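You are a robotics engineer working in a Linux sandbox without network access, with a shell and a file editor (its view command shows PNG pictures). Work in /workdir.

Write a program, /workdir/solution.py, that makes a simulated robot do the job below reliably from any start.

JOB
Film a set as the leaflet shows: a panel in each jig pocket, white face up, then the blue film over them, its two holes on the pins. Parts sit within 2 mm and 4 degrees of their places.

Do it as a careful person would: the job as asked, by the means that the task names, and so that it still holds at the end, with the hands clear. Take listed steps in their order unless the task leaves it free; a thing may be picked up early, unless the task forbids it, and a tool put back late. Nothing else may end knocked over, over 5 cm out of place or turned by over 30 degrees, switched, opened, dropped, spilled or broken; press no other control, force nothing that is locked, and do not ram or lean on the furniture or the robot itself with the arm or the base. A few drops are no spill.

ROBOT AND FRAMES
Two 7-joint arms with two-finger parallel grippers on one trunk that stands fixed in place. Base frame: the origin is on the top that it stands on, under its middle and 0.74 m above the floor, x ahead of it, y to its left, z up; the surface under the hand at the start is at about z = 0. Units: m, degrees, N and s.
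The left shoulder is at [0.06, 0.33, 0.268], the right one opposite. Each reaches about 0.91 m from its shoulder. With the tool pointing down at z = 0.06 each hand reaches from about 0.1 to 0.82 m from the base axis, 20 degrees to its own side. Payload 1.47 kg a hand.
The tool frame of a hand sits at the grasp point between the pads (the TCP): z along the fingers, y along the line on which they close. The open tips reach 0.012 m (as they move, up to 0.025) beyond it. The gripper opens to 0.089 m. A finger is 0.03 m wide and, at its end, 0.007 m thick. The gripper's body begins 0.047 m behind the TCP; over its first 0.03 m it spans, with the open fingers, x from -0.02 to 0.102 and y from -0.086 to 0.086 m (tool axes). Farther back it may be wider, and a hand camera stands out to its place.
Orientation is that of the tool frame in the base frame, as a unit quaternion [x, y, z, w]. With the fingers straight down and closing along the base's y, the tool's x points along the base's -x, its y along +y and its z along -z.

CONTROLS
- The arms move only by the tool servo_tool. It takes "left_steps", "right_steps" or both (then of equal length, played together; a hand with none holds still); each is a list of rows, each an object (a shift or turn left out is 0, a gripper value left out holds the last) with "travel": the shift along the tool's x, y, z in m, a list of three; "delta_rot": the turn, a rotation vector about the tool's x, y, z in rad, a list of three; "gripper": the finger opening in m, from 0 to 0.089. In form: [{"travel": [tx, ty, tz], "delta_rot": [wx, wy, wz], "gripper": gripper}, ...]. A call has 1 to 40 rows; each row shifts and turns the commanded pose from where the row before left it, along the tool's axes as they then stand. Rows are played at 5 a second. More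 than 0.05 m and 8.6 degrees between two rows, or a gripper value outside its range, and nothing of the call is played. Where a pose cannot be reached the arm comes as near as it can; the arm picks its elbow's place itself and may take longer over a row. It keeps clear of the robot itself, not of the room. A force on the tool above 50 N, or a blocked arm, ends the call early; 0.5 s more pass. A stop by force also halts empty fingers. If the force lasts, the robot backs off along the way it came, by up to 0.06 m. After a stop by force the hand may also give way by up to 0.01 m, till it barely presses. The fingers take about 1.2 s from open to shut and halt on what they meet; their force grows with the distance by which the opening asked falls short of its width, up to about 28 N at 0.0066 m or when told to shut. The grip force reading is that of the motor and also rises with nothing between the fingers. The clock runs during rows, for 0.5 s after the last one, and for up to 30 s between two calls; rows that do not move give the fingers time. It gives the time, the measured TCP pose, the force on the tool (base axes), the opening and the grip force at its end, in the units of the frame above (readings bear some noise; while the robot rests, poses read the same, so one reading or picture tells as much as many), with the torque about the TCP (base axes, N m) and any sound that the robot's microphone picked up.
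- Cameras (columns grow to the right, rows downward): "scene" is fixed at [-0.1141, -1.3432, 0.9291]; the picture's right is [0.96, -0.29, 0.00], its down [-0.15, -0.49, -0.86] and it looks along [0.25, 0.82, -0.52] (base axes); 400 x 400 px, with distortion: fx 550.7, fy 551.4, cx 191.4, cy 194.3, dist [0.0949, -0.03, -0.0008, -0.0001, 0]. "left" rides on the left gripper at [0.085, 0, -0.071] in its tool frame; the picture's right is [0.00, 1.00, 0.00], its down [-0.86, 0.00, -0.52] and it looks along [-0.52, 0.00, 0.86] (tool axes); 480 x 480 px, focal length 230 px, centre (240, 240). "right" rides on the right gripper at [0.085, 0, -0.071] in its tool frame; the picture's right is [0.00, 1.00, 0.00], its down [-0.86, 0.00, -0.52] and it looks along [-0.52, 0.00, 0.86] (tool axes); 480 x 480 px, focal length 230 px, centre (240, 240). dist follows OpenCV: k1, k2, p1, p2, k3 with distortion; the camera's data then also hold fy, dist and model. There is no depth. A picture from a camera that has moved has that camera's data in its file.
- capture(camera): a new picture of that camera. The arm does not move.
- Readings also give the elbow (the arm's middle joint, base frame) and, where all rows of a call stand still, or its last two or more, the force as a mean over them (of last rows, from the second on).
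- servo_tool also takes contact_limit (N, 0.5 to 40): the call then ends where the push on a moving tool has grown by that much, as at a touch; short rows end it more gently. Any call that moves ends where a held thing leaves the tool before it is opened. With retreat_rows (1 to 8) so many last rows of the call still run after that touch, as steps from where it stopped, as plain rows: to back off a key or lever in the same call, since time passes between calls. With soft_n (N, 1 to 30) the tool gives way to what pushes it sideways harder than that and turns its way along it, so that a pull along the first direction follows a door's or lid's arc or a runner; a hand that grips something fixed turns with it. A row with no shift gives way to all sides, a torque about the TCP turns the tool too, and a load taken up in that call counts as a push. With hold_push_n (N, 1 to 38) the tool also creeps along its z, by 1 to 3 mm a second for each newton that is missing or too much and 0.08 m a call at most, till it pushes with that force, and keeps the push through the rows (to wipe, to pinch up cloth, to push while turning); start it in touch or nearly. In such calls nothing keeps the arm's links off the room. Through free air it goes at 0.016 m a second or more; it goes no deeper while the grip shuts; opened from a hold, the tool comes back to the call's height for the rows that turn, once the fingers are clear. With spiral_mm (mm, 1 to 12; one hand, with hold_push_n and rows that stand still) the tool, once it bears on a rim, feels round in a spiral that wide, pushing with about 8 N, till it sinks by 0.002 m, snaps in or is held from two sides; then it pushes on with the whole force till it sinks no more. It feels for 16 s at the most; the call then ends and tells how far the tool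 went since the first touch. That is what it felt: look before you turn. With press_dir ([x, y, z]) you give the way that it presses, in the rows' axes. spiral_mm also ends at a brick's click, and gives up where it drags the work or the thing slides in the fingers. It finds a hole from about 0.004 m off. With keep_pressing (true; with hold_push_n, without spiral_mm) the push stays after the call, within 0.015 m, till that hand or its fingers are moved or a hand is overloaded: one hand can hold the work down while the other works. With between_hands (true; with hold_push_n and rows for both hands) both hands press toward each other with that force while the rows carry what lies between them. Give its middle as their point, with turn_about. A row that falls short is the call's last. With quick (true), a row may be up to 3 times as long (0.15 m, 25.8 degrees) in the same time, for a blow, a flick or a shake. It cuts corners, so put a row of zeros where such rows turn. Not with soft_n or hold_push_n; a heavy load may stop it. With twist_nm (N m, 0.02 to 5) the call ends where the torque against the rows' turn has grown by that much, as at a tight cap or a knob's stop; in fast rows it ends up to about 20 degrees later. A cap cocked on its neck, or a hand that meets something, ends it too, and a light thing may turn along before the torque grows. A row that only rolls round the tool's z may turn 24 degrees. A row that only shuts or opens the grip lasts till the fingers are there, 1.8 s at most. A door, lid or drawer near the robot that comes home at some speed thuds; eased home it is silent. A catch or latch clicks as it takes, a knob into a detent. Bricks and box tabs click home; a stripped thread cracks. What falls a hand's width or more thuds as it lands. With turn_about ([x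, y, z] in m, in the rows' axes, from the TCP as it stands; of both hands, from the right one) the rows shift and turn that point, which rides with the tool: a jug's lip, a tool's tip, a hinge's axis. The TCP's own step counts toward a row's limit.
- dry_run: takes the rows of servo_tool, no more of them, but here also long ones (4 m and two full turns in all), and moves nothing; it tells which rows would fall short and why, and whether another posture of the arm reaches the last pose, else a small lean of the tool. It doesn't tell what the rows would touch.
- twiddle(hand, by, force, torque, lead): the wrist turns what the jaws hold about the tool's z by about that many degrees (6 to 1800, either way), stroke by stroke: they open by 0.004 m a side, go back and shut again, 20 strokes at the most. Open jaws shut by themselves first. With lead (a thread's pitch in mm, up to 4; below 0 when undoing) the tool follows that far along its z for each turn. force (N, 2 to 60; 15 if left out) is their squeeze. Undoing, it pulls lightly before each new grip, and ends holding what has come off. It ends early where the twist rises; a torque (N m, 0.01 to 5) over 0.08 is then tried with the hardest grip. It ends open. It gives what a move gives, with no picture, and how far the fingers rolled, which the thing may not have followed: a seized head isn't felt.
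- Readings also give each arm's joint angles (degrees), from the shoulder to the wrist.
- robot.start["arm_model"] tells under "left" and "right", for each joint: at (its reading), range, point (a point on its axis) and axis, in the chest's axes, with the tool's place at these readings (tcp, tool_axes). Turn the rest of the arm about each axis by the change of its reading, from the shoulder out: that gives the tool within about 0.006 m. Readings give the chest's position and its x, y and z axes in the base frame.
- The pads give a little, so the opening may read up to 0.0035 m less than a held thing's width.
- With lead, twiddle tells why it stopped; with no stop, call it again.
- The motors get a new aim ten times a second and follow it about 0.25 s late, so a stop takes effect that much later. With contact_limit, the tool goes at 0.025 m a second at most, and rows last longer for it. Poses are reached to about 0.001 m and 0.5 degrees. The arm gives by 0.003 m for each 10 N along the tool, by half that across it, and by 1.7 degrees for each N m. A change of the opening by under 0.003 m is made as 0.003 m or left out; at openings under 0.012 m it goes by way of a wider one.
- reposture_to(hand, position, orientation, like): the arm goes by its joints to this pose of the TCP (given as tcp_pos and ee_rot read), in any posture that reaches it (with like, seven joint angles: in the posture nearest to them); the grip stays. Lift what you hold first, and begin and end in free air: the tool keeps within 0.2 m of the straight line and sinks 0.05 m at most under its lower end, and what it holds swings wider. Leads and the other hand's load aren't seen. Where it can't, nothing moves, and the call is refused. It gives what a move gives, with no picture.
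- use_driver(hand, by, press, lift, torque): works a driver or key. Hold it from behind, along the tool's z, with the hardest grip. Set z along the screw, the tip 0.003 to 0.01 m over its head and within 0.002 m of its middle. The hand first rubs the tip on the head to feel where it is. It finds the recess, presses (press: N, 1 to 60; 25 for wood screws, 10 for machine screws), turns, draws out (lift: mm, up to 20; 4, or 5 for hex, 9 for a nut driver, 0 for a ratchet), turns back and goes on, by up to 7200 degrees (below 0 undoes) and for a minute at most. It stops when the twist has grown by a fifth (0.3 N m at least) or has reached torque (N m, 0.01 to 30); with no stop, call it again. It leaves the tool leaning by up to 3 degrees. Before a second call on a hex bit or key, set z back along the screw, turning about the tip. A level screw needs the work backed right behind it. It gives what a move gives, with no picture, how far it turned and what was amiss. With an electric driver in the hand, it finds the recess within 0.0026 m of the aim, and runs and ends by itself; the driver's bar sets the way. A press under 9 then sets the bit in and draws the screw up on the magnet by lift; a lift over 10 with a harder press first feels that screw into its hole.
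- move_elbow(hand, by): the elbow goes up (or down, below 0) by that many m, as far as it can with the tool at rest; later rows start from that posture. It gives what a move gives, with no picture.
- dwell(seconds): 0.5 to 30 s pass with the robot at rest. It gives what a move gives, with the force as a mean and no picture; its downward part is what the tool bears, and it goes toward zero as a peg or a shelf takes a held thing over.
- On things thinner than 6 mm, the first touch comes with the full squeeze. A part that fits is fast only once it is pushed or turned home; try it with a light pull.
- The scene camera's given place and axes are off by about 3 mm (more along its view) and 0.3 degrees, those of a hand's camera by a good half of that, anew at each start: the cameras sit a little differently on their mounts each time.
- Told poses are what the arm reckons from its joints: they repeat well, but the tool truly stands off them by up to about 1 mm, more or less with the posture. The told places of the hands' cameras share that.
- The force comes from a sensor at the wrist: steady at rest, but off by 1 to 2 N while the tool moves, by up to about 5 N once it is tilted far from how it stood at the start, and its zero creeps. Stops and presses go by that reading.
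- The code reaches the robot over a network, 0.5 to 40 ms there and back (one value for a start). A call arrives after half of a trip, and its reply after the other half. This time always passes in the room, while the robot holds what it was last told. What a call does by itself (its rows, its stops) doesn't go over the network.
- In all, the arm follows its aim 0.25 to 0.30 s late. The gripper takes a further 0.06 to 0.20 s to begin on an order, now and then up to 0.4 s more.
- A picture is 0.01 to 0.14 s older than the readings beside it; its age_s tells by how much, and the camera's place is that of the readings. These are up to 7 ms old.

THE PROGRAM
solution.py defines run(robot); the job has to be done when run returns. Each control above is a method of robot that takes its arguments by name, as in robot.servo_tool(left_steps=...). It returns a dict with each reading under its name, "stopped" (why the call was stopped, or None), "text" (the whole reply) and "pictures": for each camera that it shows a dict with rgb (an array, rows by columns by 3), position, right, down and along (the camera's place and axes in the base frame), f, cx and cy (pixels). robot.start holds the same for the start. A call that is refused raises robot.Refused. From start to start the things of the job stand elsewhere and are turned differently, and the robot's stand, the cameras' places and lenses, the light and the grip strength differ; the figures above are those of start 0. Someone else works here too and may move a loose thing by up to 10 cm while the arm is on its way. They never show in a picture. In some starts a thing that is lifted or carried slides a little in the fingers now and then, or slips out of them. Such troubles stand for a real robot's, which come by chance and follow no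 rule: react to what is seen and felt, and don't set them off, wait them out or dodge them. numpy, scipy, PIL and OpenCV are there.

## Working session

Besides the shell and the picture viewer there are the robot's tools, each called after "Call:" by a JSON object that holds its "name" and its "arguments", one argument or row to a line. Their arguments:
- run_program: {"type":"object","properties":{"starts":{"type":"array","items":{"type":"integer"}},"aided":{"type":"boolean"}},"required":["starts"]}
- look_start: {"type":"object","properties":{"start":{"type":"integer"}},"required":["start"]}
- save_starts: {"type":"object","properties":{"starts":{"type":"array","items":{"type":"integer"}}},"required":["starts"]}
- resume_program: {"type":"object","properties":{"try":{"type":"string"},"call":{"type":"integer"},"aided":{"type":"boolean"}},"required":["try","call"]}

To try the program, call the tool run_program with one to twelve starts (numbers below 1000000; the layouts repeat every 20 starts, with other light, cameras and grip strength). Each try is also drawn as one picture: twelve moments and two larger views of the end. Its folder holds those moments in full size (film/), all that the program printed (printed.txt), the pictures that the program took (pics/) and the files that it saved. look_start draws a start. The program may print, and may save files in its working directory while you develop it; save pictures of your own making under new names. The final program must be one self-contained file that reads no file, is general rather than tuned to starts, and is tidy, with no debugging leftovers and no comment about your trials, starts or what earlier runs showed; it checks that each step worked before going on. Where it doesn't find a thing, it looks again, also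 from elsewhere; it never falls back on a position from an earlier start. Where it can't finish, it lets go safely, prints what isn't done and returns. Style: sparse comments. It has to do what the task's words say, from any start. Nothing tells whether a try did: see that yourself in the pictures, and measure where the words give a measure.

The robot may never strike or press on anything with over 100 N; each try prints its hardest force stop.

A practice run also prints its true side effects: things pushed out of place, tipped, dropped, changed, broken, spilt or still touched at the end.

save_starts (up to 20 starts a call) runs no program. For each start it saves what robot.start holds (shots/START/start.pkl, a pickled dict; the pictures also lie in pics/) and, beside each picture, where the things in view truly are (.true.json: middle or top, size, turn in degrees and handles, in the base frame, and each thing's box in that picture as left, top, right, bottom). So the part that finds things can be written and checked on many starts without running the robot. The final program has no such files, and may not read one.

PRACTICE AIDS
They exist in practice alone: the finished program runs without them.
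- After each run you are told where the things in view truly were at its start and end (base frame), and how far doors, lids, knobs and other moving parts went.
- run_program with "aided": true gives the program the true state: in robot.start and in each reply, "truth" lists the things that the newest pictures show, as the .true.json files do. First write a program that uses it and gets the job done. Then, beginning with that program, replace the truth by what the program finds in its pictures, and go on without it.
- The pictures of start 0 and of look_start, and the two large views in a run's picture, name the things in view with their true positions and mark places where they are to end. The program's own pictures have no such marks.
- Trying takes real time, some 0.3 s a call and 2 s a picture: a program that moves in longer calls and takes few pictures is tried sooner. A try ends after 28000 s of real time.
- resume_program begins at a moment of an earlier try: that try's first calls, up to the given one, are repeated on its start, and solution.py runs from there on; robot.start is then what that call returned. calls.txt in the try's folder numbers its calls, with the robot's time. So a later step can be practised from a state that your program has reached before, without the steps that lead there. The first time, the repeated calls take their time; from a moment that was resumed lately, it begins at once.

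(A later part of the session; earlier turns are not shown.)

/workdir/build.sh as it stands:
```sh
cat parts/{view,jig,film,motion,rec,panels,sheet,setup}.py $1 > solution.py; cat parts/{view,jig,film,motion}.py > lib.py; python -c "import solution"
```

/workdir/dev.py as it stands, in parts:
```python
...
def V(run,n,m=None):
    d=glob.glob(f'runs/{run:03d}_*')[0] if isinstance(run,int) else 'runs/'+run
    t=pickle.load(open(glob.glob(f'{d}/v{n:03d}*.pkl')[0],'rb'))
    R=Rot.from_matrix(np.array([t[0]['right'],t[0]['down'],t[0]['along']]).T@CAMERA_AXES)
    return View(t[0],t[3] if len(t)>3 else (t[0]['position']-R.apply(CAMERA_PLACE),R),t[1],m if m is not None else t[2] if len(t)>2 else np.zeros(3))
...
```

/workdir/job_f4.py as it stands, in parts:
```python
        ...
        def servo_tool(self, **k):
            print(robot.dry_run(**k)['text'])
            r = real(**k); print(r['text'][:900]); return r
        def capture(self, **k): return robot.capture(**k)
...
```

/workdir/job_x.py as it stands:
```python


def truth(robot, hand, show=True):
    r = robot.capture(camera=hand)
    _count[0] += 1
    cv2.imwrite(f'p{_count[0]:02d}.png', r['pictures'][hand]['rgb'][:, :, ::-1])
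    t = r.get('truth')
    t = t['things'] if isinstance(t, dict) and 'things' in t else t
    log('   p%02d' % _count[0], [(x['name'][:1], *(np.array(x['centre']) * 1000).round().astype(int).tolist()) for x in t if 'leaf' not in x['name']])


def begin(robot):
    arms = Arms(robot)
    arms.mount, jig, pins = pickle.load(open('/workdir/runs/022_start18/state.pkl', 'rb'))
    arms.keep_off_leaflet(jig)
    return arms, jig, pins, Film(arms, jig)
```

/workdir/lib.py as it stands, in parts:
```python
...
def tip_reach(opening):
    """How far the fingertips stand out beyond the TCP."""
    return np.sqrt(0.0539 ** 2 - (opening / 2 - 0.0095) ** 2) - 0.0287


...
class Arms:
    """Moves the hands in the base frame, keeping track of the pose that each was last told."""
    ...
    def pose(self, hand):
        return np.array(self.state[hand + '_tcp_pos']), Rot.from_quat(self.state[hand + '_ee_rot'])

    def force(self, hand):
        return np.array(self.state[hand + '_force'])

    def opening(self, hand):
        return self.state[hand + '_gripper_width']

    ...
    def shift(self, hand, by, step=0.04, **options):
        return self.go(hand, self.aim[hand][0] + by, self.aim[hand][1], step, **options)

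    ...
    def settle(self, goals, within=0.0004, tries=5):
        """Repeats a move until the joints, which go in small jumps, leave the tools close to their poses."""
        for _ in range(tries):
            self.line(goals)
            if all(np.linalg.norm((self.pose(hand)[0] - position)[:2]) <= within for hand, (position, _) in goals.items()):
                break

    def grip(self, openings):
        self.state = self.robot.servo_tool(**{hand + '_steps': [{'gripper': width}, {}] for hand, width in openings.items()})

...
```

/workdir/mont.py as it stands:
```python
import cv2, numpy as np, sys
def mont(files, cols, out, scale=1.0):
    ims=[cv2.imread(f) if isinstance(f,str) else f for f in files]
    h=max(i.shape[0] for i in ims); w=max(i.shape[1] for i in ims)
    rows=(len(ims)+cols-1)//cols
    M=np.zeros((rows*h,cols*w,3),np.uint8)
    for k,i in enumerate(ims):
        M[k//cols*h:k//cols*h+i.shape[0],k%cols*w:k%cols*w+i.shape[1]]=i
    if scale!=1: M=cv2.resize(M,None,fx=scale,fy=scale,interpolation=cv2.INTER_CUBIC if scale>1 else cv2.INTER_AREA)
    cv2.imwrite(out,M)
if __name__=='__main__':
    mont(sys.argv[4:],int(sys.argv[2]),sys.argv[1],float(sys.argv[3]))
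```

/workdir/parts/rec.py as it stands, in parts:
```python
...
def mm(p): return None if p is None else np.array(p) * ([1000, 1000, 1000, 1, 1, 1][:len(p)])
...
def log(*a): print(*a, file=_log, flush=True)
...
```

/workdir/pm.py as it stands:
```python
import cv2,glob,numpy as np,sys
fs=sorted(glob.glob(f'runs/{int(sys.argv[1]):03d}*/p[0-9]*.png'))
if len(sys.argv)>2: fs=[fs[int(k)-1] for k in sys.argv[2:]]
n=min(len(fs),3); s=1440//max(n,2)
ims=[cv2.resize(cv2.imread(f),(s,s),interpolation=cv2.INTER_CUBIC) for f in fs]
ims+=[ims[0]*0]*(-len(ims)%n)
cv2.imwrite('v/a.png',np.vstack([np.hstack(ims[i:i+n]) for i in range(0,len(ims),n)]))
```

```bash
cd /workdir && cut -c1-200 runs/030*/log.txt; python pm.py 30
```

```text
   p01 [('f', 294, -216, 14), ('f', 406, -123, 14), ('f', 350, -217, 14), ('f', 406, -216, 14), ('f', 294, -123, 14), ('f', 350, -123, 14), ('b', 352, -141, 78)]
press [ 351.4  -233.55   15.51] [-1.  -0.7  3.5]
0 True [351. -69. 155.] [ 0.4 -0.1  0.2] 0.0008 [ 0.5 -0.3  2.9]
1 True [351. -72. 160.] [ 0.8 -0.5 -1. ] 0.0008 [-0.2 -0.9  4.7]
2 True [351. -75. 166.] [ 0.8 -1.  -1.4] 0.0008 [-0.9 -1.2  7.1]
3 True [351. -77. 173.] [ 1.1 -1.8 -2.9] 0.0012 [-2.4 -0.9 11.8]
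   p02 [('f', 294, -216, 14), ('f', 406, -123, 14), ('f', 350, -217, 19), ('f', 406, -216, 14), ('f', 294, -123, 14), ('f', 350, -123, 14), ('b', 352, -148, 95)]
4 True [351. -80. 180.] [0.4 0.  0.4] 0.0008 [-0.5 -0.6  4.7]
5 True [351. -82. 185.] [0.8 0.  0.2] 0.0008 [-0.5 -0.6  4.6]
6 True [351. -86. 191.] [ 0.6 -0.2  0.3] 0.0008 [-0.3 -0.7  4.8]
7 True [351. -88. 197.] [0.2 0.  0.3] 0.0008 [-0.3 -0.7  4.8]
   p03 [('f', 294, -216, 14), ('f', 406, -123, 14), ('f', 351, -216, 14), ('f', 406, -216, 14), ('f', 294, -123, 14), ('f', 350, -123, 14), ('b', 352, -155, 104)]
8 True [351. -91. 202.] [0.4 0.  0.2] 0.0008 [-0.4 -0.6  4.7]
9 True [350. -94. 209.] [0.5 0.  0.2] 0.0008 [-0.2 -0.5  4.7]
10 True [351. -97. 215.] [ 0.2 -0.1  0.3] 0.0008 [-0.1 -0.4  4.6]
11 True [ 351. -100.  221.] [ 0.4 -0.1  0.3] 0.0008 [-0.1 -0.6  4.8]
   p04 [('f', 294, -216, 14), ('f', 406, -123, 14), ('f', 351, -216, 14), ('f', 406, -216, 14), ('f', 294, -123, 14), ('f', 350, -123, 14), ('b', 352, -144, 122)]
12 True [ 350. -102.  227.] [ 0.4 -0.1  0.3] 0.0008 [-0.3 -0.5  4.9]
13 True [ 351. -106.  233.] [ 0.5 -0.3  0.4] 0.0008 [-0.3 -0.4  4.6]
14 True [ 350. -108.  239.] [0.6 0.  0.3] 0.0008 [-0.3 -0.6  4.6]
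15 True [ 351. -111.  244.] [0.4 0.1 0.3] 0.0008 [ 0.1 -0.4  4.7]
   p05 [('f', 294, -216, 14), ('f', 406, -123, 14), ('f', 351, -216, 14), ('f', 406, -216, 14), ('f', 294, -123, 14), ('f', 350, -123, 14), ('b', 352, -155, 145)]
   p06 [('f', 294, -216, 14), ('f', 406, -123, 14), ('f', 351, -216, 14), ('f', 406, -216, 14), ('f', 294, -123, 14), ('f', 350, -123, 14), ('b', 352, -155, 145)]
```

View /workdir/v/a.png

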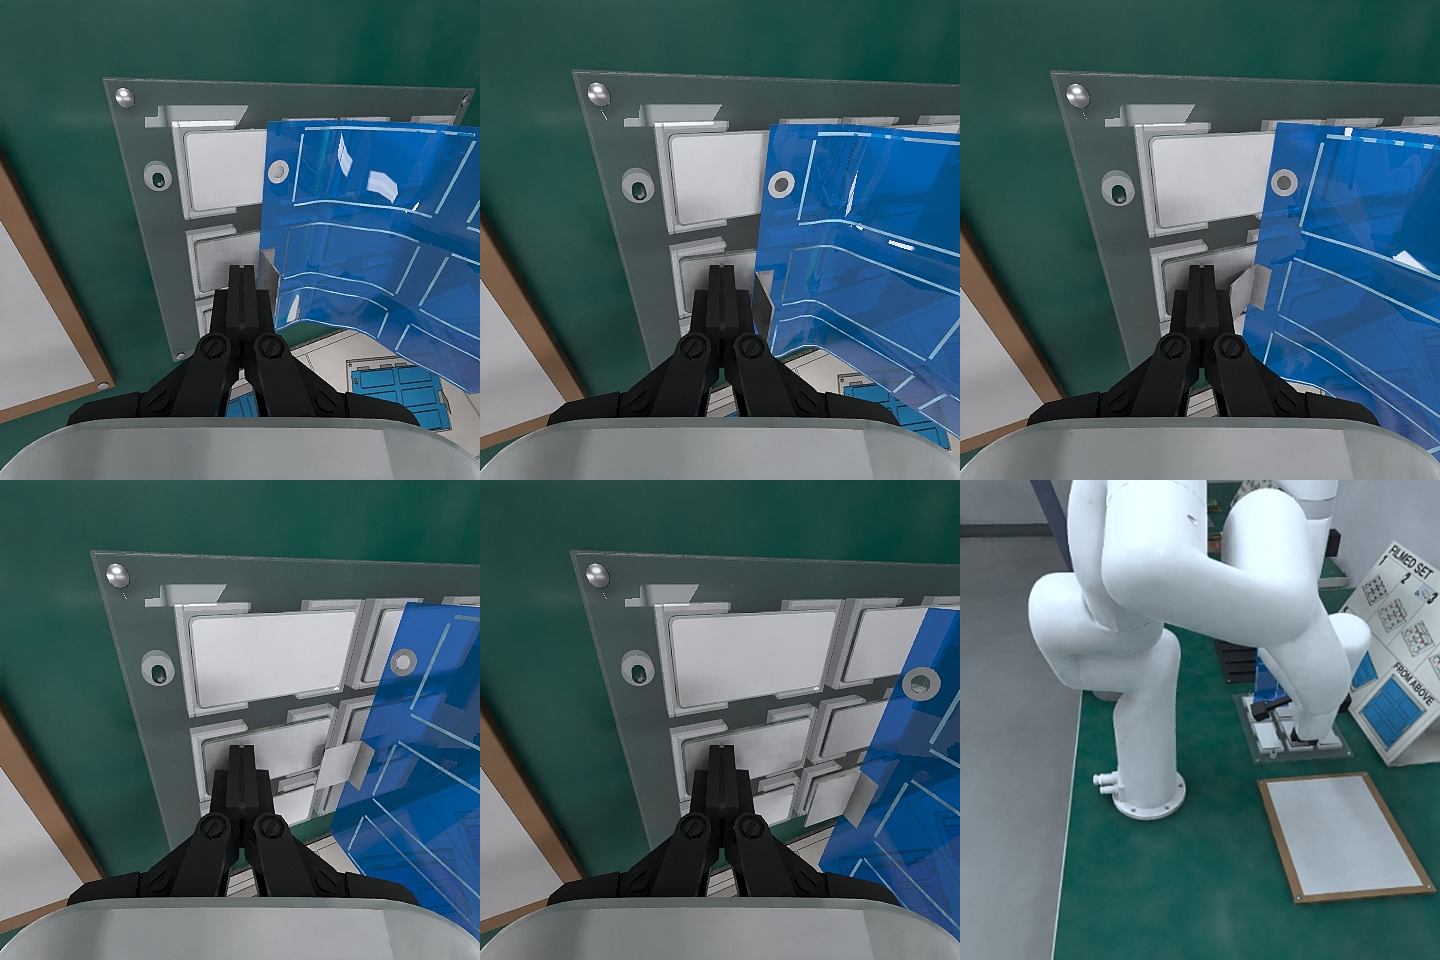

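```bash
cd /workdir && head -32 runs/027_start2/calls.txt | tr '\n' ';'; python - <<'E'
from dev import *
import glob
fs=sorted(glob.glob('runs/027_start2/v0*.pkl'))[:9]
print([f.split('/')[-1] for f in fs])
ims=[cv2.resize(pickle.load(open(f,'rb'))[0]['rgb'][:,:,::-1],(480,480)) for f in fs[1:7]]
cv2.imwrite('v/a.png',np.vstack([np.hstack(ims[:3]),np.hstack(ims[3:])]))
E
grep -n "stop\|short" runs/027_start2/log.txt | head -3 | cut -c1-250
```

```text
1 1.3 s servo_tool;2 2.3 s servo_tool;3 5.5 s servo_tool;4 6.7 s move_elbow;5 10.1 s servo_tool;6 11.2 s move_elbow;7 15.2 s servo_tool;8 15.2 s capture;9 19.9 s servo_tool;10 21.0 s move_elbow;11 23.6 s servo_tool;12 23.6 s capture;13 26.4 s servo_tool;14 32.5 s servo_tool;15 34.3 s servo_tool;16 34.3 s capture;17 35.1 s servo_tool;18 35.2 s capture;19 36.0 s servo_tool;20 40.5 s servo_tool;21 41.3 s servo_tool;22 43.1 s servo_tool;23 46.3 s servo_tool;24 47.7 s servo_tool;25 49.1 s servo_tool;26 50.6 s servo_tool;27 57.8 s servo_tool;28 57.8 s capture;29 59.4 s servo_tool;30 66.0 s servo_tool;31 68.0 s servo_tool;32 68.0 s capture;['v000_left_find_jig.pkl', 'v001_right_locate.pkl', 'v002_right_reach_tab.pkl', 'v003_right_reach_tab.pkl', 'v004_right_locate.pkl', 'v005_right_reach_tab.pkl', 'v006_right_reach_tab.pkl', 'v007_right_reach_tab.pkl', 'v008_right_reach_tab.pkl']
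12:  [short] right [ 533.3 -452.7  121.8] 4.1 0.7  [-30.1, 12.2, 16.1, 121.5, -4.6, 47.5, 84.4]
25:  [short] right [ 637.88 -523.19  329.42] 1.9 2.6  [-26.8, 52.4, 14.0, 21.7, 2.0, 114.9, -121.2]
42:  [short] right [ 546.17 -450.96  329.56] 108.8 171.8 (row 3: joint 4 at its end (1 is at the shoulder); short by 0.004 m and 6.0 degrees) [-20.8, 63.6, 46.8, -3.4, -33.3, 124.3, -108.4]
```

View /workdir/v/a.png

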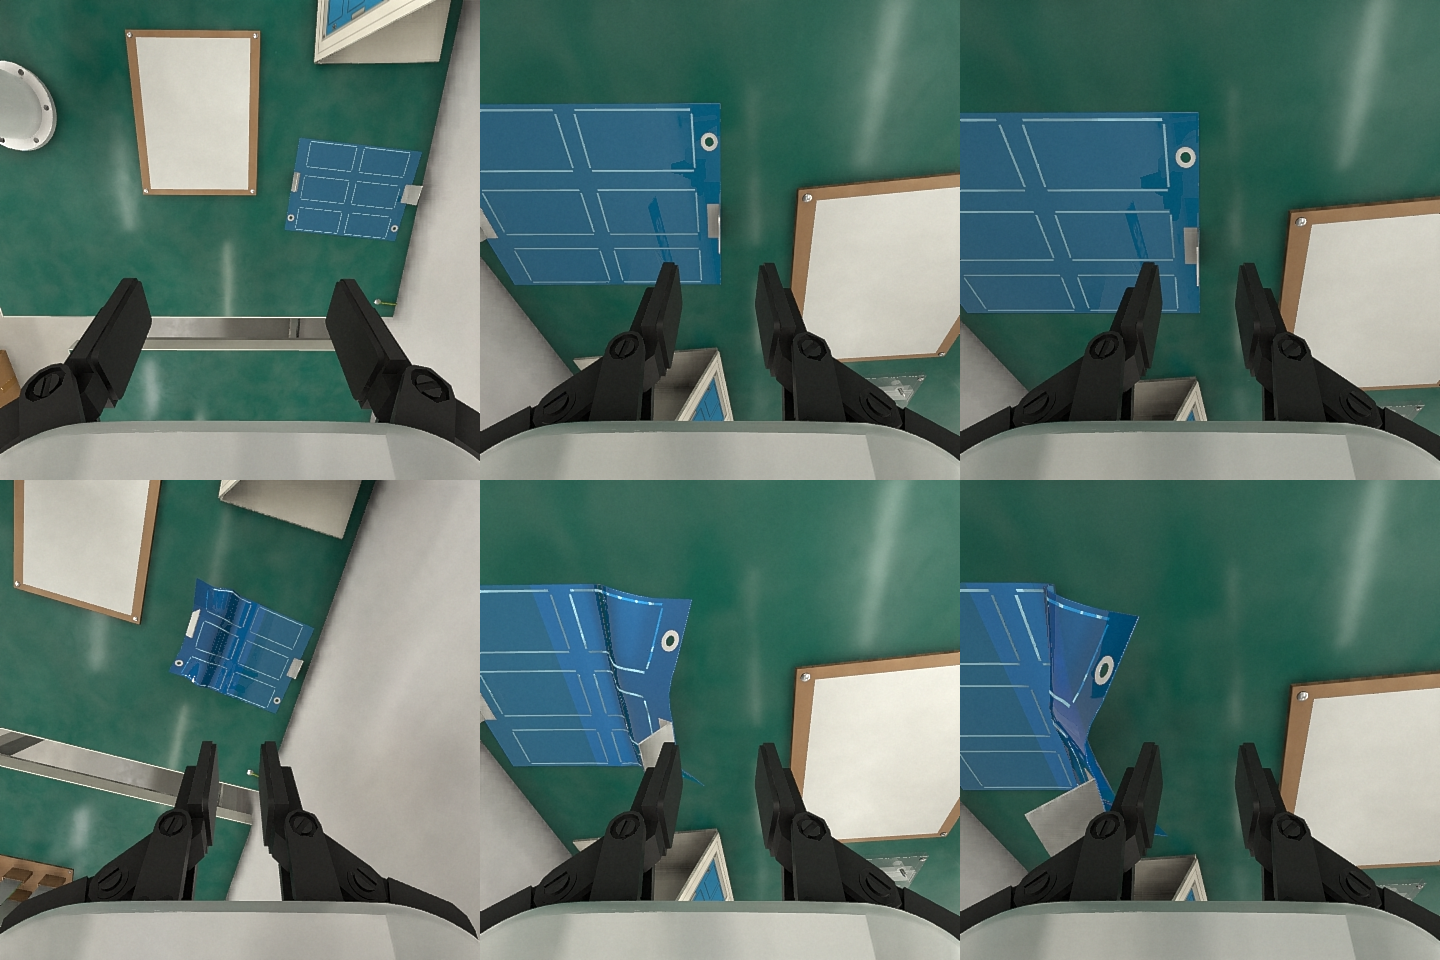

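```bash
cd /workdir && cat job_x.py - > job_h4.py <<'E'


def run(robot):
    arms = Arms(robot)
    log(mm(arms.pose('right')[0]), arms.force('right'), arms.opening('right'))
    truth(robot, 'right')
    for k in range(9):
        ok = arms.shift('right', np.array([0.0025, 0, 0.007]), 0.004, contact_limit=20)
        log(k, ok, mm(arms.pose('right')[0]).round(), arms.force('right'), arms.opening('right'))
        if k % 2 == 1: truth(robot, 'right')
        if not ok: break
    truth(robot, 'scene')
E
bash build.sh job_h4.py
```

```text
(no output)
```

Call:
{"name": "resume_program", "arguments": {
  "try": "027_start2",
  "call": 22,
  "aided": true
}}

```text
start 2: the program crashed; ended at 45 s after 3 calls; force stops 0; side effects: fs film is still touched; picture: runs/031_start2/film.png
truly, at the start (base frame, m): framed light panel middle [0.419, 0.251, 0.014], turned -90.0 degrees; framed light panel middle [0.417, 0.155, 0.014], turned -80.0 degrees; framed light panel middle [0.349, 0.253, 0.014], turned -92.0 degrees; framed light panel middle [0.346, 0.157, 0.014], turned -94.0 degrees; framed light panel middle [0.283, 0.252, 0.014], turned -88.0 degrees; framed light panel middle [0.286, 0.154, 0.014], turned -91.0 degrees; blue tabbed film middle [0.618, -0.46, 0.013], turned -6.0 degrees; filming leaflet middle [0.625, -0.052, 0.133], turned -89.0 degrees
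truly, at the end (base frame, m): framed light panel middle [0.419, 0.251, 0.014], turned -90.0 degrees; framed light panel middle [0.417, 0.155, 0.014], turned -80.0 degrees; framed light panel middle [0.349, 0.253, 0.014], turned -92.0 degrees; framed light panel middle [0.346, 0.157, 0.014], turned -94.0 degrees; framed light panel middle [0.283, 0.252, 0.014], turned -88.0 degrees; framed light panel middle [0.286, 0.154, 0.014], turned -91.0 degrees; blue tabbed film middle [0.618, -0.46, 0.015], turned -6.0 degrees; filming leaflet middle [0.625, -0.052, 0.133], turned -89.0 degrees
  [short] right [ 515.5 -450.9   37.1] 6.0 0.6  [-30.2, 20.1, 15.0, 128.3, -9.6, 33.0, 87.7]
Traceback (most recent call last):
  File "solution.py", line 1161, in run
    ok = arms.shift('right', np.array([0.0025, 0, 0.007]), 0.004, contact_limit=20)
  File "solution.py", line 507, in shift
    return self.go(hand, self.aim[hand][0] + by, self.aim[hand][1], step, **options)
           ~~~~~~~^^^^^^^^^^^^^^^^^^^^^^^^^^^^^^^^^^^^^^^^^^^^^^^^^^^^^^^^^^^^^^^^^^
  File "solution.py", line 504, in go
    return self.line({hand: (position, rot)}, step, **options)
           ~~~~~~~~~^^^^^^^^^^^^^^^^^^^^^^^^^^^^^^^^^^^^^^^^^^
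  File "solution.py", line 499, in line
    return self.play({hand: [(self.aim[hand][0] + shift * t, self.aim[hand][1] * Rot.from_rotvec(spin * t))
           ~~~~~~~~~^^^^^^^^^^^^^^^^^^^^^^^^^^^^^^^^^^^^^^^^^^^^^^^^^^^^^^^^^^^^^^^^^^^^^^^^^^^^^^^^^^^^^^^
  File "solution.py", line 582, in _p
    if not ok and 'contact_limit' in options and 'changed by as much' not in self.state['stopped']: both('  [stop]', self.state['stopped'])
                                                 ^^^^^^^^^^^^^^^^^^^^^^^^^^^^^^^^^^^^^^^^^^^^^^^^^
TypeError: argument of type 'NoneType' is not iterable
```

```bash
cd /workdir && cut -c1-160 runs/031*/log.txt; python pm.py 31
```

```text
[ 513.  -450.9   30.1] [ 2.6 -0.4 -0.4] 0.0007
   p01 [('f', 419, 251, 14), ('f', 417, 155, 14), ('f', 349, 253, 14), ('f', 346, 157, 14), ('f', 283, 252, 14), ('f', 286, 154, 14), ('b', 618, -460, 13)]
  [short] right [ 515.5 -450.9   37.1] 6.0 0.6  [-30.2, 20.1, 15.0, 128.3, -9.6, 33.0, 87.7]
0 True [ 514. -451.   31.] [ 4.8 -2.1 -9.7] 0.0012
```

View /workdir/v/a.png

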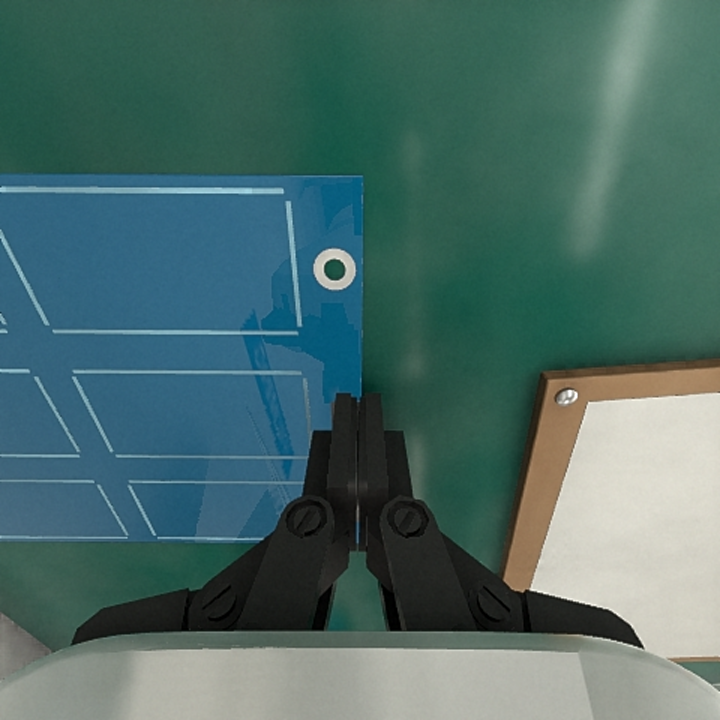

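```bash
cd /workdir && sed -i "s/not in self.state\['stopped'\]:/not in (self.state['stopped'] or ''):/" parts/rec.py && cat job_x.py - > job_h4.py <<'E'


def run(robot):
    arms = Arms(robot)
    log(mm(arms.pose('right')[0]), arms.force('right'), arms.opening('right'))
    truth(robot, 'right')
    for k in range(14):
        arms.state = robot.servo_tool(right_steps=[{'travel': [0, 0, -0.003]}])
        log(k, mm(arms.pose('right')[0]).round(1), arms.force('right'), arms.opening('right'), arms.state['right_ft_torque'], arms.state['stopped'])
        if k % 3 == 2: truth(robot, 'right')
    truth(robot, 'scene')
E
bash build.sh job_h4.py; head -28 runs/027_start7/calls.txt | tr '\n' ';'; grep -h "touch\|  end " runs/027_start7/log.txt | head -3
```

```text
1 8.0 s servo_tool;2 9.3 s move_elbow;3 14.0 s servo_tool;4 15.2 s move_elbow;5 19.3 s servo_tool;6 19.3 s capture;7 23.9 s servo_tool;8 24.8 s move_elbow;9 27.3 s servo_tool;10 27.3 s capture;11 29.2 s servo_tool;12 35.9 s servo_tool;13 38.6 s servo_tool;14 38.6 s capture;15 39.4 s servo_tool;16 39.4 s capture;17 40.1 s servo_tool;18 44.8 s servo_tool;19 45.5 s servo_tool;20 47.5 s servo_tool;21 50.2 s servo_tool;22 51.6 s servo_tool;23 52.9 s servo_tool;24 54.4 s servo_tool;25 61.8 s servo_tool;26 61.8 s capture;27 63.3 s servo_tool;28 70.6 s servo_tool;  end right [ 499.29 -304.51    1.52 -115.11] [ 495.85 -305.3     1.93 -115.16]
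  end right [ 495.85 -305.3     1.93 -115.16] [ 495.73 -305.58    1.55 -115.12]
  touch [ 0.17 -0.12 22.95] [-0.3 -0.3  0.3]
```

Call:
{"name": "resume_program", "arguments": {
  "try": "027_start2",
  "call": 22,
  "aided": true
}}

```text
start 2: the program ran to its end; ended at 54 s after 20 calls; force stops 0; side effects: fs film is still touched; picture: runs/032_start2/film.png
truly, at the start (base frame, m): framed light panel middle [0.419, 0.251, 0.014], turned -90.0 degrees; framed light panel middle [0.417, 0.155, 0.014], turned -80.0 degrees; framed light panel middle [0.349, 0.253, 0.014], turned -92.0 degrees; framed light panel middle [0.346, 0.157, 0.014], turned -94.0 degrees; framed light panel middle [0.283, 0.252, 0.014], turned -88.0 degrees; framed light panel middle [0.286, 0.154, 0.014], turned -91.0 degrees; blue tabbed film middle [0.618, -0.46, 0.013], turned -6.0 degrees; filming leaflet middle [0.625, -0.052, 0.133], turned -89.0 degrees
truly, at the end (base frame, m): framed light panel middle [0.419, 0.251, 0.014], turned -90.0 degrees; framed light panel middle [0.417, 0.155, 0.014], turned -80.0 degrees; framed light panel middle [0.349, 0.253, 0.014], turned -92.0 degrees; framed light panel middle [0.346, 0.157, 0.014], turned -94.0 degrees; framed light panel middle [0.283, 0.252, 0.014], turned -88.0 degrees; framed light panel middle [0.286, 0.154, 0.014], turned -91.0 degrees; blue tabbed film middle [0.621, -0.462, 0.026], turned -6.0 degrees; filming leaflet middle [0.625, -0.052, 0.133], turned -89.0 degrees
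```

```bash
cd /workdir && grep -v "  p0" runs/032*/log.txt | cut -c1-160 ; python pm.py 32
```

```text
[ 513.  -450.9   30.1] [ 2.6 -0.4 -0.4] 0.0007
0 [ 513.  -450.8   30.4] [ 4.7 -2.2 -4.4] 0.0007 [-0.08, -0.06, -0.05] None
1 [ 513.4 -450.9   31.4] [  8.4  -2.5 -10.2] 0.0012 [-0.3, 0.02, -0.05] None
2 [ 513.3 -451.    32.5] [ 12.3  -2.9 -15.1] 0.0012 [0.16, 0.1, -0.03] None
3 [ 513.7 -450.9   34.1] [ 14.5  -3.3 -19.1] 0.0017 [-0.1, 0.12, -0.06] None
4 [ 514.6 -451.3   42.4] [ 6.8 -0.8 -7.2] 0.0007 [-0.17, 0.18, -0.03] None
5 [ 515.3 -451.2   44.7] [ 11.4  -3.1 -10.4] 0.0012 [0.14, -0.02, -0.02] None
6 [ 516.3 -451.3   47.1] [ 15.2  -3.1 -13.5] 0.0012 [-0.35, 0.09, -0.07] None
7 [ 517.  -451.4   49.3] [ 17.1  -3.7 -15.4] 0.0012 [-0.03, 0.05, -0.02] None
8 [ 518.1 -451.5   51.7] [ 20.6  -3.9 -18.6] 0.0017 [-0.15, 0.03, -0.08] None
9 [ 519.1 -451.6   53.9] [ 24.9  -5.2 -21.8] 0.0019 [-0.01, -0.01, -0.07] None
10 [ 520.4 -451.7   56.4] [ 26.6  -5.4 -23.4] 0.0024 [-0.16, -0.04, -0.09] None
11 [ 520.6 -451.5   60.4] [ 26.4  -4.8 -22.4] 0.0019 [-0.18, -0.18, -0.09] None
12 [ 520.8 -451.5   62.6] [ 27.8  -4.9 -23.6] 0.0019 [-0.15, -0.26, -0.11] None
13 [ 520.7 -451.5   66.4] [ 26.7  -4.1 -21.7] 0.0012 [-0.15, -0.4, -0.11] None
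```

View /workdir/v/a.png

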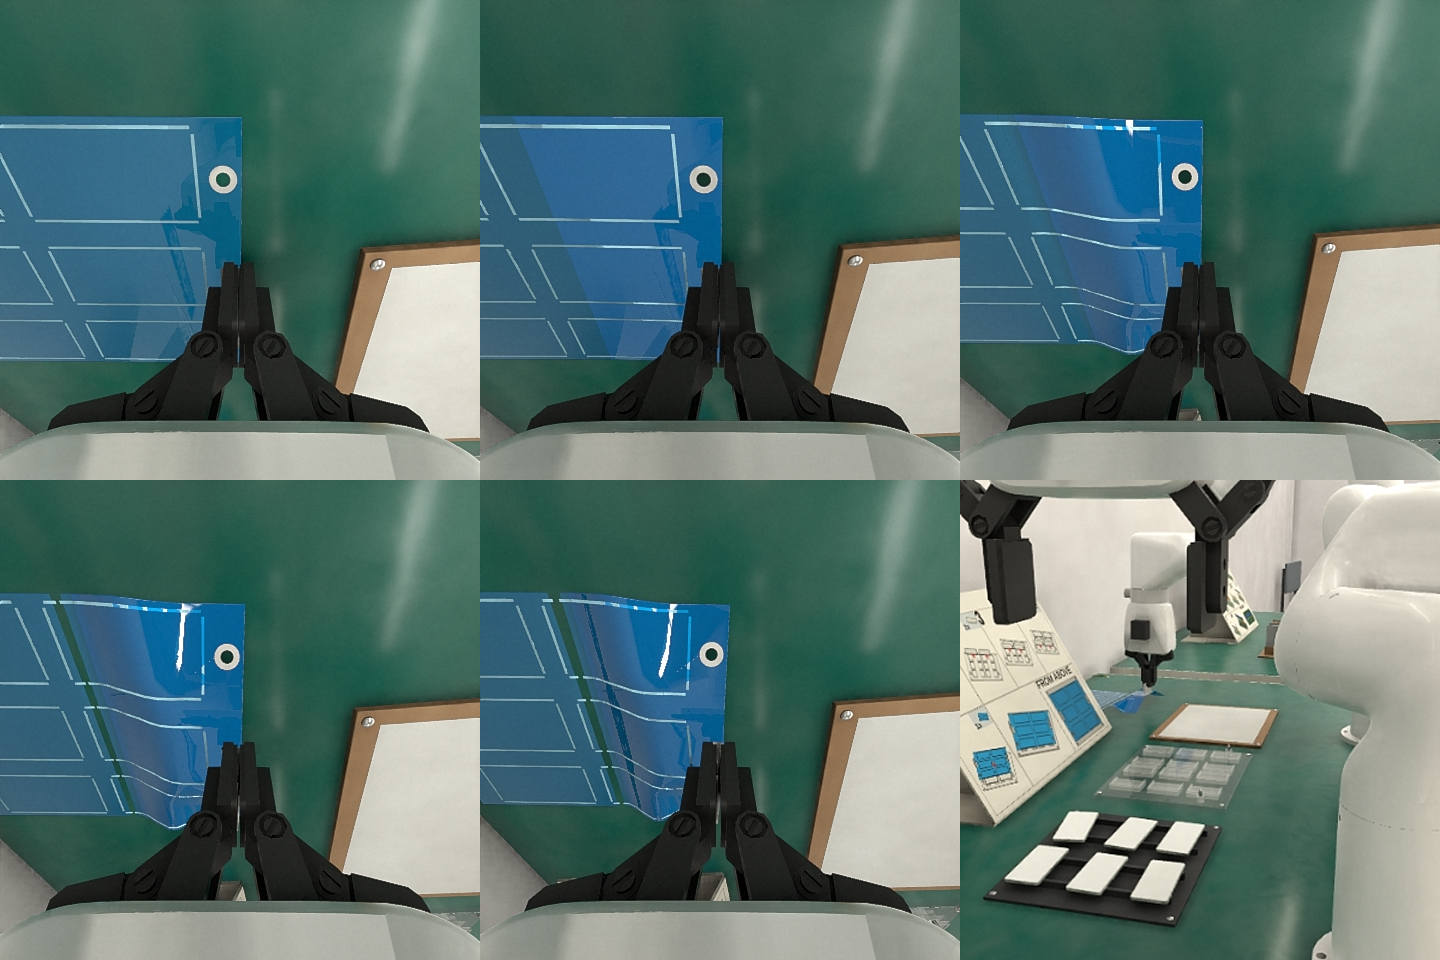

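```bash
cd /workdir && for s in 1 3 5 9; do echo -n "$s: "; awk 'NR>=12 && NR<=28 {printf "%s:%.1f%s ", $1, $2-p, substr($4,1,1)} {p=$2}' runs/027_start$s/calls.txt; echo; done; cat job_x.py - > job_h4.py <<'E'


def run(robot):
    arms = Arms(robot)
    log(mm(arms.pose('right')[0]), arms.force('right'), arms.opening('right'))
    r = robot.capture(camera='right')
    t = r['truth']; t = t['things'] if isinstance(t, dict) else t
    c = [x for x in t if 'blue' in x['name']][0]['centre']
    s = np.sign(arms.pose('right')[1].inv().apply(np.array(c) - arms.pose('right')[0])[1])
    out = []
    for k in range(30):
        arms.state = robot.servo_tool(right_steps=[{'travel': [0, s * 0.004 * (k > 1), -0.004]}])
        f = arms.pose('right')[1].inv().apply(arms.force('right'))
        out.append(f'{arms.pose("right")[0][2] * 1000:.0f}:{s * f[1]:.0f},{f[2]:.0f}')
        if k % 6 == 5: truth(robot, 'right')
    log(' '.join(out))
E
bash build.sh job_h4.py
```

```text
1: 12:1.9s 13:3.5s 14:1.7s 15:0.1c 16:0.8s 17:0.0c 18:0.8s 19:4.7s 20:0.8s 21:1.8s 22:12.6s 23:0.8s 24:8.5s 25:1.4s 26:1.4s 27:4.8s 28:1.3s 
3: 12:3.3s 13:0.1c 14:3.1s 15:0.0c 16:1.4s 17:0.8s 18:0.0c 19:1.2s 20:3.1s 21:0.8m 22:4.7s 23:0.0c 24:3.3s 25:0.0c 26:2.2s 27:0.9s 28:0.0c 
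5: 12:0.0c 13:2.5s 14:0.0c 15:3.1s 16:0.0c 17:1.4s 18:0.9s 19:0.0c 20:1.1s 21:3.2s 22:0.8m 23:5.3s 24:0.0c 25:3.9s 26:0.0c 27:1.5s 28:1.0s 
9: 12:0.0c 13:3.9s 14:0.0c 15:3.2s 16:0.0c 17:1.6s 18:0.7s 19:0.1c 20:1.1s 21:3.2s 22:0.9m 23:4.1s 24:0.0c 25:3.2s 26:0.0c 27:1.6s 28:0.9s 
```

Call:
{"name": "resume_program", "arguments": {
  "try": "027_start2",
  "call": 22,
  "aided": true
}}

```text
start 2: the program ran to its end; ended at 67 s after 36 calls; force stops 0; side effects: fs film is still touched; picture: runs/033_start2/film.png
truly, at the start (base frame, m): framed light panel middle [0.419, 0.251, 0.014], turned -90.0 degrees; framed light panel middle [0.417, 0.155, 0.014], turned -80.0 degrees; framed light panel middle [0.349, 0.253, 0.014], turned -92.0 degrees; framed light panel middle [0.346, 0.157, 0.014], turned -94.0 degrees; framed light panel middle [0.283, 0.252, 0.014], turned -88.0 degrees; framed light panel middle [0.286, 0.154, 0.014], turned -91.0 degrees; blue tabbed film middle [0.618, -0.46, 0.013], turned -6.0 degrees; filming leaflet middle [0.625, -0.052, 0.133], turned -89.0 degrees
truly, at the end (base frame, m): framed light panel middle [0.419, 0.251, 0.014], turned -90.0 degrees; framed light panel middle [0.417, 0.155, 0.014], turned -80.0 degrees; framed light panel middle [0.349, 0.253, 0.014], turned -92.0 degrees; framed light panel middle [0.346, 0.157, 0.014], turned -94.0 degrees; framed light panel middle [0.283, 0.252, 0.014], turned -88.0 degrees; framed light panel middle [0.286, 0.154, 0.014], turned -91.0 degrees; blue tabbed film middle [0.674, -0.466, 0.066], turned 175.0 degrees; filming leaflet middle [0.625, -0.052, 0.133], turned -89.0 degrees
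```

```bash
cd /workdir && grep -v "  p0" runs/033*/log.txt | cut -c1-600 ; python pm.py 33
```

```text
[ 513.  -450.9   30.1] [ 2.6 -0.4 -0.4] 0.0007
31:6,6 32:12,14 33:7,16 36:-0,16 43:-8,12 51:-11,4 56:-12,3 59:-10,4 63:-10,4 68:-9,4 76:-12,-3 82:-13,-6 87:-12,-7 94:-12,-11 90:-1,3 94:-0,1 97:-0,1 101:-0,0 105:-0,1 110:-1,0 114:-0,1 117:-0,0 121:-0,0 126:-0,1 129:-0,1 134:-0,1 137:-0,1 141:-0,0 145:-1,0 150:-0,0
```

View /workdir/v/a.png

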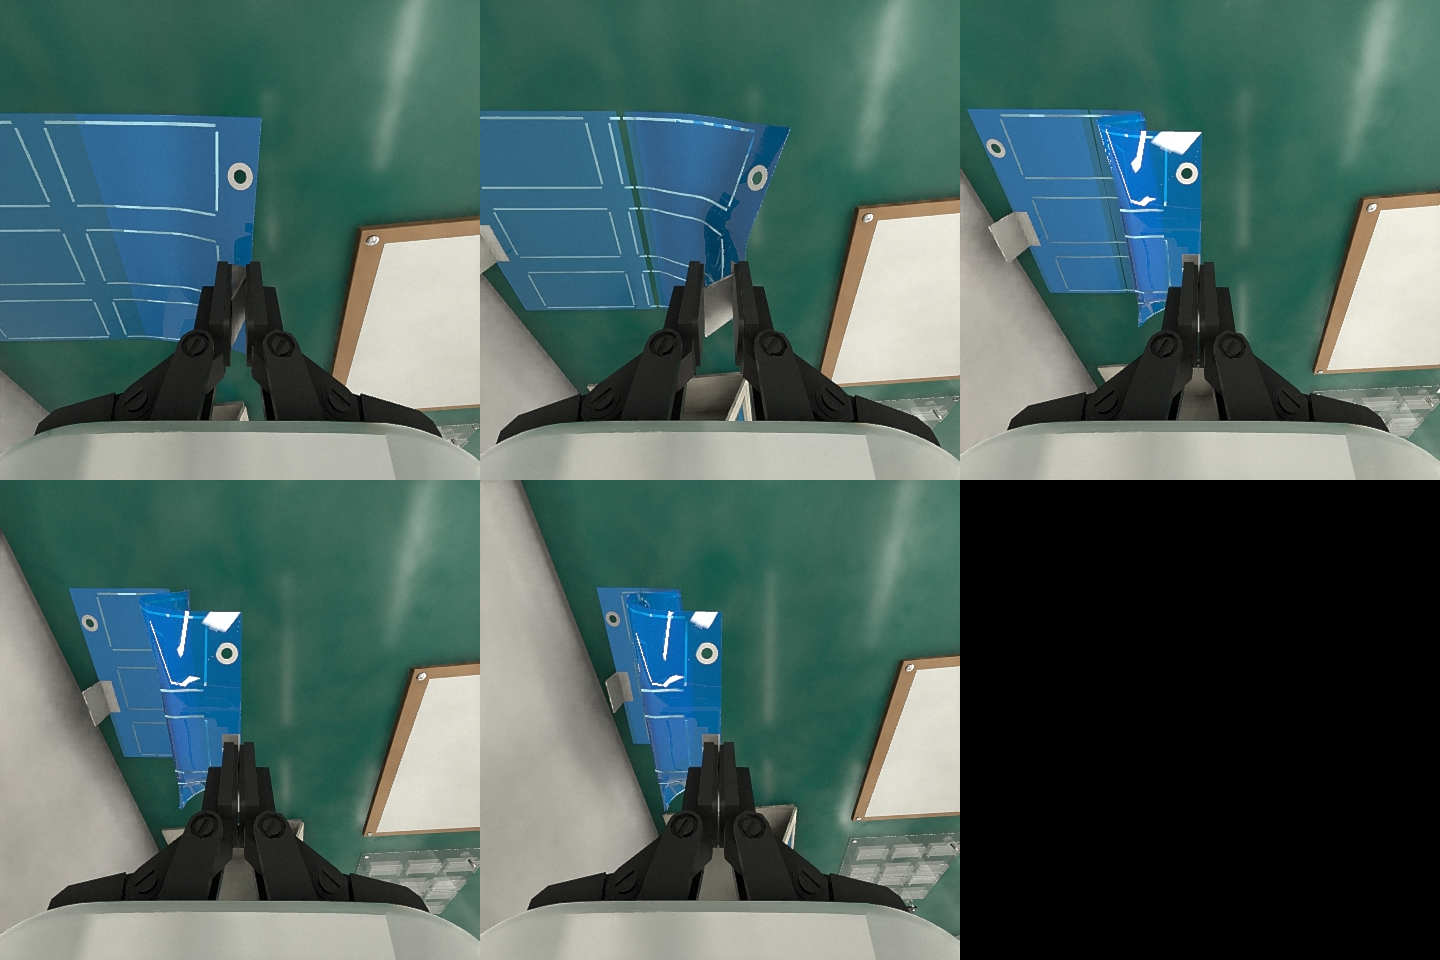

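```bash
cd /workdir && cat job_x.py - > job_h4.py <<'E'


def run(robot):
    arms = Arms(robot)
    if arms.opening('right') > 0.01:
        p, rot = arms.pose('right')
        arms.settle({'right': (np.array([p[0], p[1], 0.030]), rot)}, 0.001, 2)
        arms.grip({'right': 0.0})
    log(mm(arms.pose('right')[0]), arms.force('right'), arms.opening('right'))
    r = robot.capture(camera='right')
    t = r['truth']; t = t['things'] if isinstance(t, dict) else t
    c = [x for x in t if 'blue' in x['name']][0]['centre']
    s = np.sign(arms.pose('right')[1].inv().apply(np.array(c) - arms.pose('right')[0])[1])
    out = []
    for k in range(16):
        arms.state = robot.servo_tool(right_steps=[{'travel': [0, s * 0.001 * (k > 1), -0.004]}])
        f = arms.pose('right')[1].inv().apply(arms.force('right'))
        out.append(f'{arms.pose("right")[0][2] * 1000:.0f}:{s * f[1]:.0f},{f[2]:.0f}')
    print(' '.join(out))
E
bash build.sh job_h4.py
```

```text
(no output)
```

Call:
{"name": "resume_program", "arguments": {
  "try": "027_start2",
  "call": 19,
  "aided": true
}}

```text
start 2: the program ran to its end; ended at 51 s after 19 calls; force stops 0; side effects: fs film is still touched; picture: runs/034_start2/film.png
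truly, at the start (base frame, m): framed light panel middle [0.419, 0.251, 0.014], turned -90.0 degrees; framed light panel middle [0.417, 0.155, 0.014], turned -80.0 degrees; framed light panel middle [0.349, 0.253, 0.014], turned -92.0 degrees; framed light panel middle [0.346, 0.157, 0.014], turned -94.0 degrees; framed light panel middle [0.283, 0.252, 0.014], turned -88.0 degrees; framed light panel middle [0.286, 0.154, 0.014], turned -91.0 degrees; blue tabbed film middle [0.618, -0.46, 0.013], turned -6.0 degrees; filming leaflet middle [0.625, -0.052, 0.133], turned -89.0 degrees
truly, at the end (base frame, m): framed light panel middle [0.419, 0.251, 0.014], turned -90.0 degrees; framed light panel middle [0.417, 0.155, 0.014], turned -80.0 degrees; framed light panel middle [0.349, 0.253, 0.014], turned -92.0 degrees; framed light panel middle [0.346, 0.157, 0.014], turned -94.0 degrees; framed light panel middle [0.283, 0.252, 0.014], turned -88.0 degrees; framed light panel middle [0.286, 0.154, 0.014], turned -91.0 degrees; blue tabbed film middle [0.621, -0.465, 0.045], turned -6.0 degrees; filming leaflet middle [0.625, -0.052, 0.133], turned -89.0 degrees
34:2,1 39:3,1 42:3,1 45:2,1 50:3,1 54:3,2 58:4,2 62:5,3 66:7,4 69:8,5 74:1,1 78:2,2 81:5,3 85:5,4 89:7,5 94:-0,1
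```

Call:
{"name": "resume_program", "arguments": {
  "try": "027_start1",
  "call": 21,
  "aided": true
}}

```text
start 1: the program ran to its end; ended at 51 s after 17 calls; force stops 0; side effects: fs film is still touched; picture: runs/035_start1/film.png
truly, at the start (base frame, m): framed light panel middle [0.424, 0.295, 0.014], turned -95.0 degrees; framed light panel middle [0.417, 0.199, 0.014], turned -90.0 degrees; framed light panel middle [0.349, 0.302, 0.014], turned -92.0 degrees; framed light panel middle [0.351, 0.198, 0.014], turned -93.0 degrees; framed light panel middle [0.285, 0.297, 0.014], turned -86.0 degrees; framed light panel middle [0.282, 0.197, 0.014], turned -90.0 degrees; blue tabbed film middle [0.216, -0.538, 0.013], turned 99.0 degrees; filming leaflet middle [0.592, -0.114, 0.133], turned -97.0 degrees
truly, at the end (base frame, m): framed light panel middle [0.424, 0.295, 0.014], turned -95.0 degrees; framed light panel middle [0.417, 0.199, 0.014], turned -90.0 degrees; framed light panel middle [0.349, 0.302, 0.014], turned -92.0 degrees; framed light panel middle [0.351, 0.198, 0.014], turned -93.0 degrees; framed light panel middle [0.285, 0.297, 0.014], turned -86.0 degrees; framed light panel middle [0.282, 0.197, 0.014], turned -90.0 degrees; blue tabbed film middle [0.211, -0.531, 0.041], turned 99.0 degrees
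30:0,8 32:2,15 36:2,18 44:5,8 47:5,9 51:5,10 54:6,11 57:7,13 59:8,14 63:9,16 65:9,17 69:10,20 71:11,22 74:12,24 76:13,26 95:4,2
```

```bash
cd /workdir && python - <<'E'
import glob,re,numpy as np
from lib import tip_reach
print(tip_reach(0.04),tip_reach(0.001),tip_reach(0.03))
for f in sorted(glob.glob('runs/0[12][0-9]_*/log.txt')):
    L=[l for l in open(f) if 'view' not in l]
    out=[]
    for a,b in zip(L,L[1:]):
        if a.startswith('  end') and b.startswith('  touch'):
            z=float(re.findall(r'\[([^\]]*)\]',a)[-1].split()[2]); t=float(re.findall(r'\[([^\]]*)\]',b)[0].split()[2])
            out.append(f'{a.split()[1][0]}{z:.1f}:{t-tip_reach(0.04)*1000:+.1f}')
    if out: print(f[5:16],' '.join(out))
E
```

```text
0.02416738124779778 0.024443296849179393 0.02491865347059734
019_start0/ r2.3:+12.5 r-0.1:+14.7 r2.7:+11.9 r2.7:+11.8
019_start6/ r0.8:-0.2 l7.3:-1.7 r7.2:-0.6
019_start8/ r-0.5:+1.2 r7.0:+0.9 l0.1:+12.5 r7.1:+3.7
022_start18 r5.7:+0.6 r8.6:-4.4 l16.9:-4.9 r10.8:-1.4 l16.4:-1.4 r14.0:+1.3 l16.1:-1.1 r15.6:+2.0
022_start19 r0.8:-0.5 l14.5:-2.1 r8.3:-2.2 l7.4:+3.0 r14.3:-6.4
022_start4/ r15.0:-12.4 l6.3:+0.1 r0.4:+6.3 l-0.8:+7.4 r-2.3:+9.3 l14.2:+0.8 r7.5:+7.8 l11.3:+3.6 r15.2:+2.3
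027_start1/ r-0.1:+0.9 l8.4:-1.8 r7.3:-0.3 r26.1:+0.5 r25.8:+0.7 r26.1:+0.2 r25.6:+0.5 r25.8:+0.3
027_start2/ r1.1:-0.6
027_start3/ r0.6:+0.1 l9.8:-0.8 r5.7:+0.4
027_start5/ r7.2:-0.5 l11.5:-2.1 r15.5:-2.9
027_start7/ r1.6:-1.2 r1.9:-1.2 l6.6:+0.3 r7.4:-0.4
027_start9/ r0.8:+0.0 l24.5:-12.8 r7.2:-0.7
```

```bash
cd /workdir && for r in 027_start9 019_start8 022_start4; do echo == $r; grep -B1 "^  end\|^  touch" runs/$r/log.txt | grep -v "^--" | awk '/view/{printf "%s ", $2; next} {print}' | grep -A0 "end\|touch" | cut -c1-130 | head -14; done
```

```text
== 027_start9
  touch [0.17 0.5  0.18]
--
  touch [ 0.17 -0.35  0.57]
--
  touch [ 0.42 -0.47  0.08]
--
  touch [-0.01  0.    0.57]
--
  touch [-0.02 -0.66  1.83]
--
  touch [-0.34 -0.04  0.43]
v037_right_reach_tab   end right [ 458.01 -494.43    4.16  -64.38] [ 459.28 -495.25    1.66  -64.46]
v038_right_reach_tab   end right [ 459.28 -495.25    1.66  -64.46] [ 458.82 -494.96    0.82  -64.45]
  touch [ 0.28  0.76 24.18] [-0.6 -0.3  0.8]
== 019_start8
  touch [0.4  0.2  0.66]
--
  touch [0.11 0.15 1.24]
--
  touch [ 0.09  0.03 -0.07]
--
  touch [ 0.4   0.02 -0.09]
--
  touch [-0.04 -0.28  0.35]
--
  touch [ 0.21 -0.11  1.15]
v037_right_reach_tab   end right [ 113.16 -609.05   -2.83 -121.08] [ 112.12 -609.65   -0.55 -121.18]
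v038_right_reach_tab   end right [ 112.12 -609.65   -0.55 -121.18] [ 112.03 -609.84   -0.46 -121.2 ]
  touch [ 0.37 -0.66 25.36] [-0.1 -0.1  0.7]
== 022_start4
  touch [ 0.14 -0.15 -0.06]
--
  touch [0.46 0.24 2.2 ]
--
  touch [ 0.14 -0.22  0.83]
--
  touch [ 0.26 -1.15  0.23]
--
  touch [ 0.04 -0.28  0.45]
--
  touch [0.44 0.06 0.79]
--
  touch [-0.19 -0.51  2.02]
--
```

```bash
cd /workdir && for r in 027_start9 019_start8 022_start4; do echo == $r; grep "reach_tab\|^  end" runs/$r/log.txt | awk '/view/{printf "%s ", $2; next} {print}' | cut -c1-130 | head -6; done
```

```text
== 027_start9
v037_right_reach_tab   end right [ 458.01 -494.43    4.16  -64.38] [ 459.28 -495.25    1.66  -64.46]
v038_right_reach_tab   end right [ 459.28 -495.25    1.66  -64.46] [ 458.82 -494.96    0.82  -64.45]
v041_left_reach_tab   end left [299.47 279.91  24.19  -0.18] None
v042_left_reach_tab   end left [299.47 279.91  24.19  -0.18] [297.92 275.36  24.51   0.07]
v043_right_reach_tab   end right [298.81  67.91  24.19  -0.18] [298.24  62.48  13.85  -0.31]
v044_right_reach_tab   end right [298.24  62.48  13.85  -0.31] [298.67  62.39   7.21  -0.35]
== 019_start8
v037_right_reach_tab   end right [ 113.16 -609.05   -2.83 -121.08] [ 112.12 -609.65   -0.55 -121.18]
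v038_right_reach_tab   end right [ 112.12 -609.65   -0.55 -121.18] [ 112.03 -609.84   -0.46 -121.2 ]
v041_right_reach_tab   end right [ 277.08 -558.44    3.96  -93.47] [ 275.28 -558.94    6.98  -93.67]
v042_right_reach_tab   end right [ 275.28 -558.94    6.98  -93.67] [ 275.33 -559.19    7.04  -93.8 ]
v044_left_reach_tab   end left [299.88 148.85  12.74   0.26] [314.23 147.92  -1.17   0.04]
v045_left_reach_tab   end left [314.23 147.92  -1.17   0.04] [314.07 147.65   0.12   0.09]
== 022_start4
v051_right_reach_tab   end right [217.83 -36.83   8.86 -12.75] [216.75 -37.49  14.99 -13.1 ]
v052_right_reach_tab   end right [216.75 -37.49  14.99 -13.1 ] [216.66 -37.67  14.96 -13.07]
v054_left_reach_tab   end left [350.28 -54.6    9.3    0.48] [353.78 -53.79   2.91   0.4 ]
v055_left_reach_tab   end left [353.78 -53.79   2.91   0.4 ] [350.56 -54.     6.29   0.37]
v056_right_reach_tab   end right [ 352.07 -266.59    9.3     0.48] [ 351.29 -267.53    6.95    0.44]
v057_right_reach_tab   end right [ 351.29 -267.53    6.95    0.44] [ 358.28 -267.39    0.37    0.42]
```

```bash
cd /workdir && python - <<'E'
from dev import *
ims=[V(r,n).rgb[:,:,::-1] for r,n in (('027_start9',40),('027_start9',42),('019_start8',45),('022_start4',52),('022_start4',55),('022_start4',57))]
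cv2.imwrite('v/a.png',np.vstack([np.hstack(ims[:3]),np.hstack(ims[3:])]))
E
```

```text
(no output)
```

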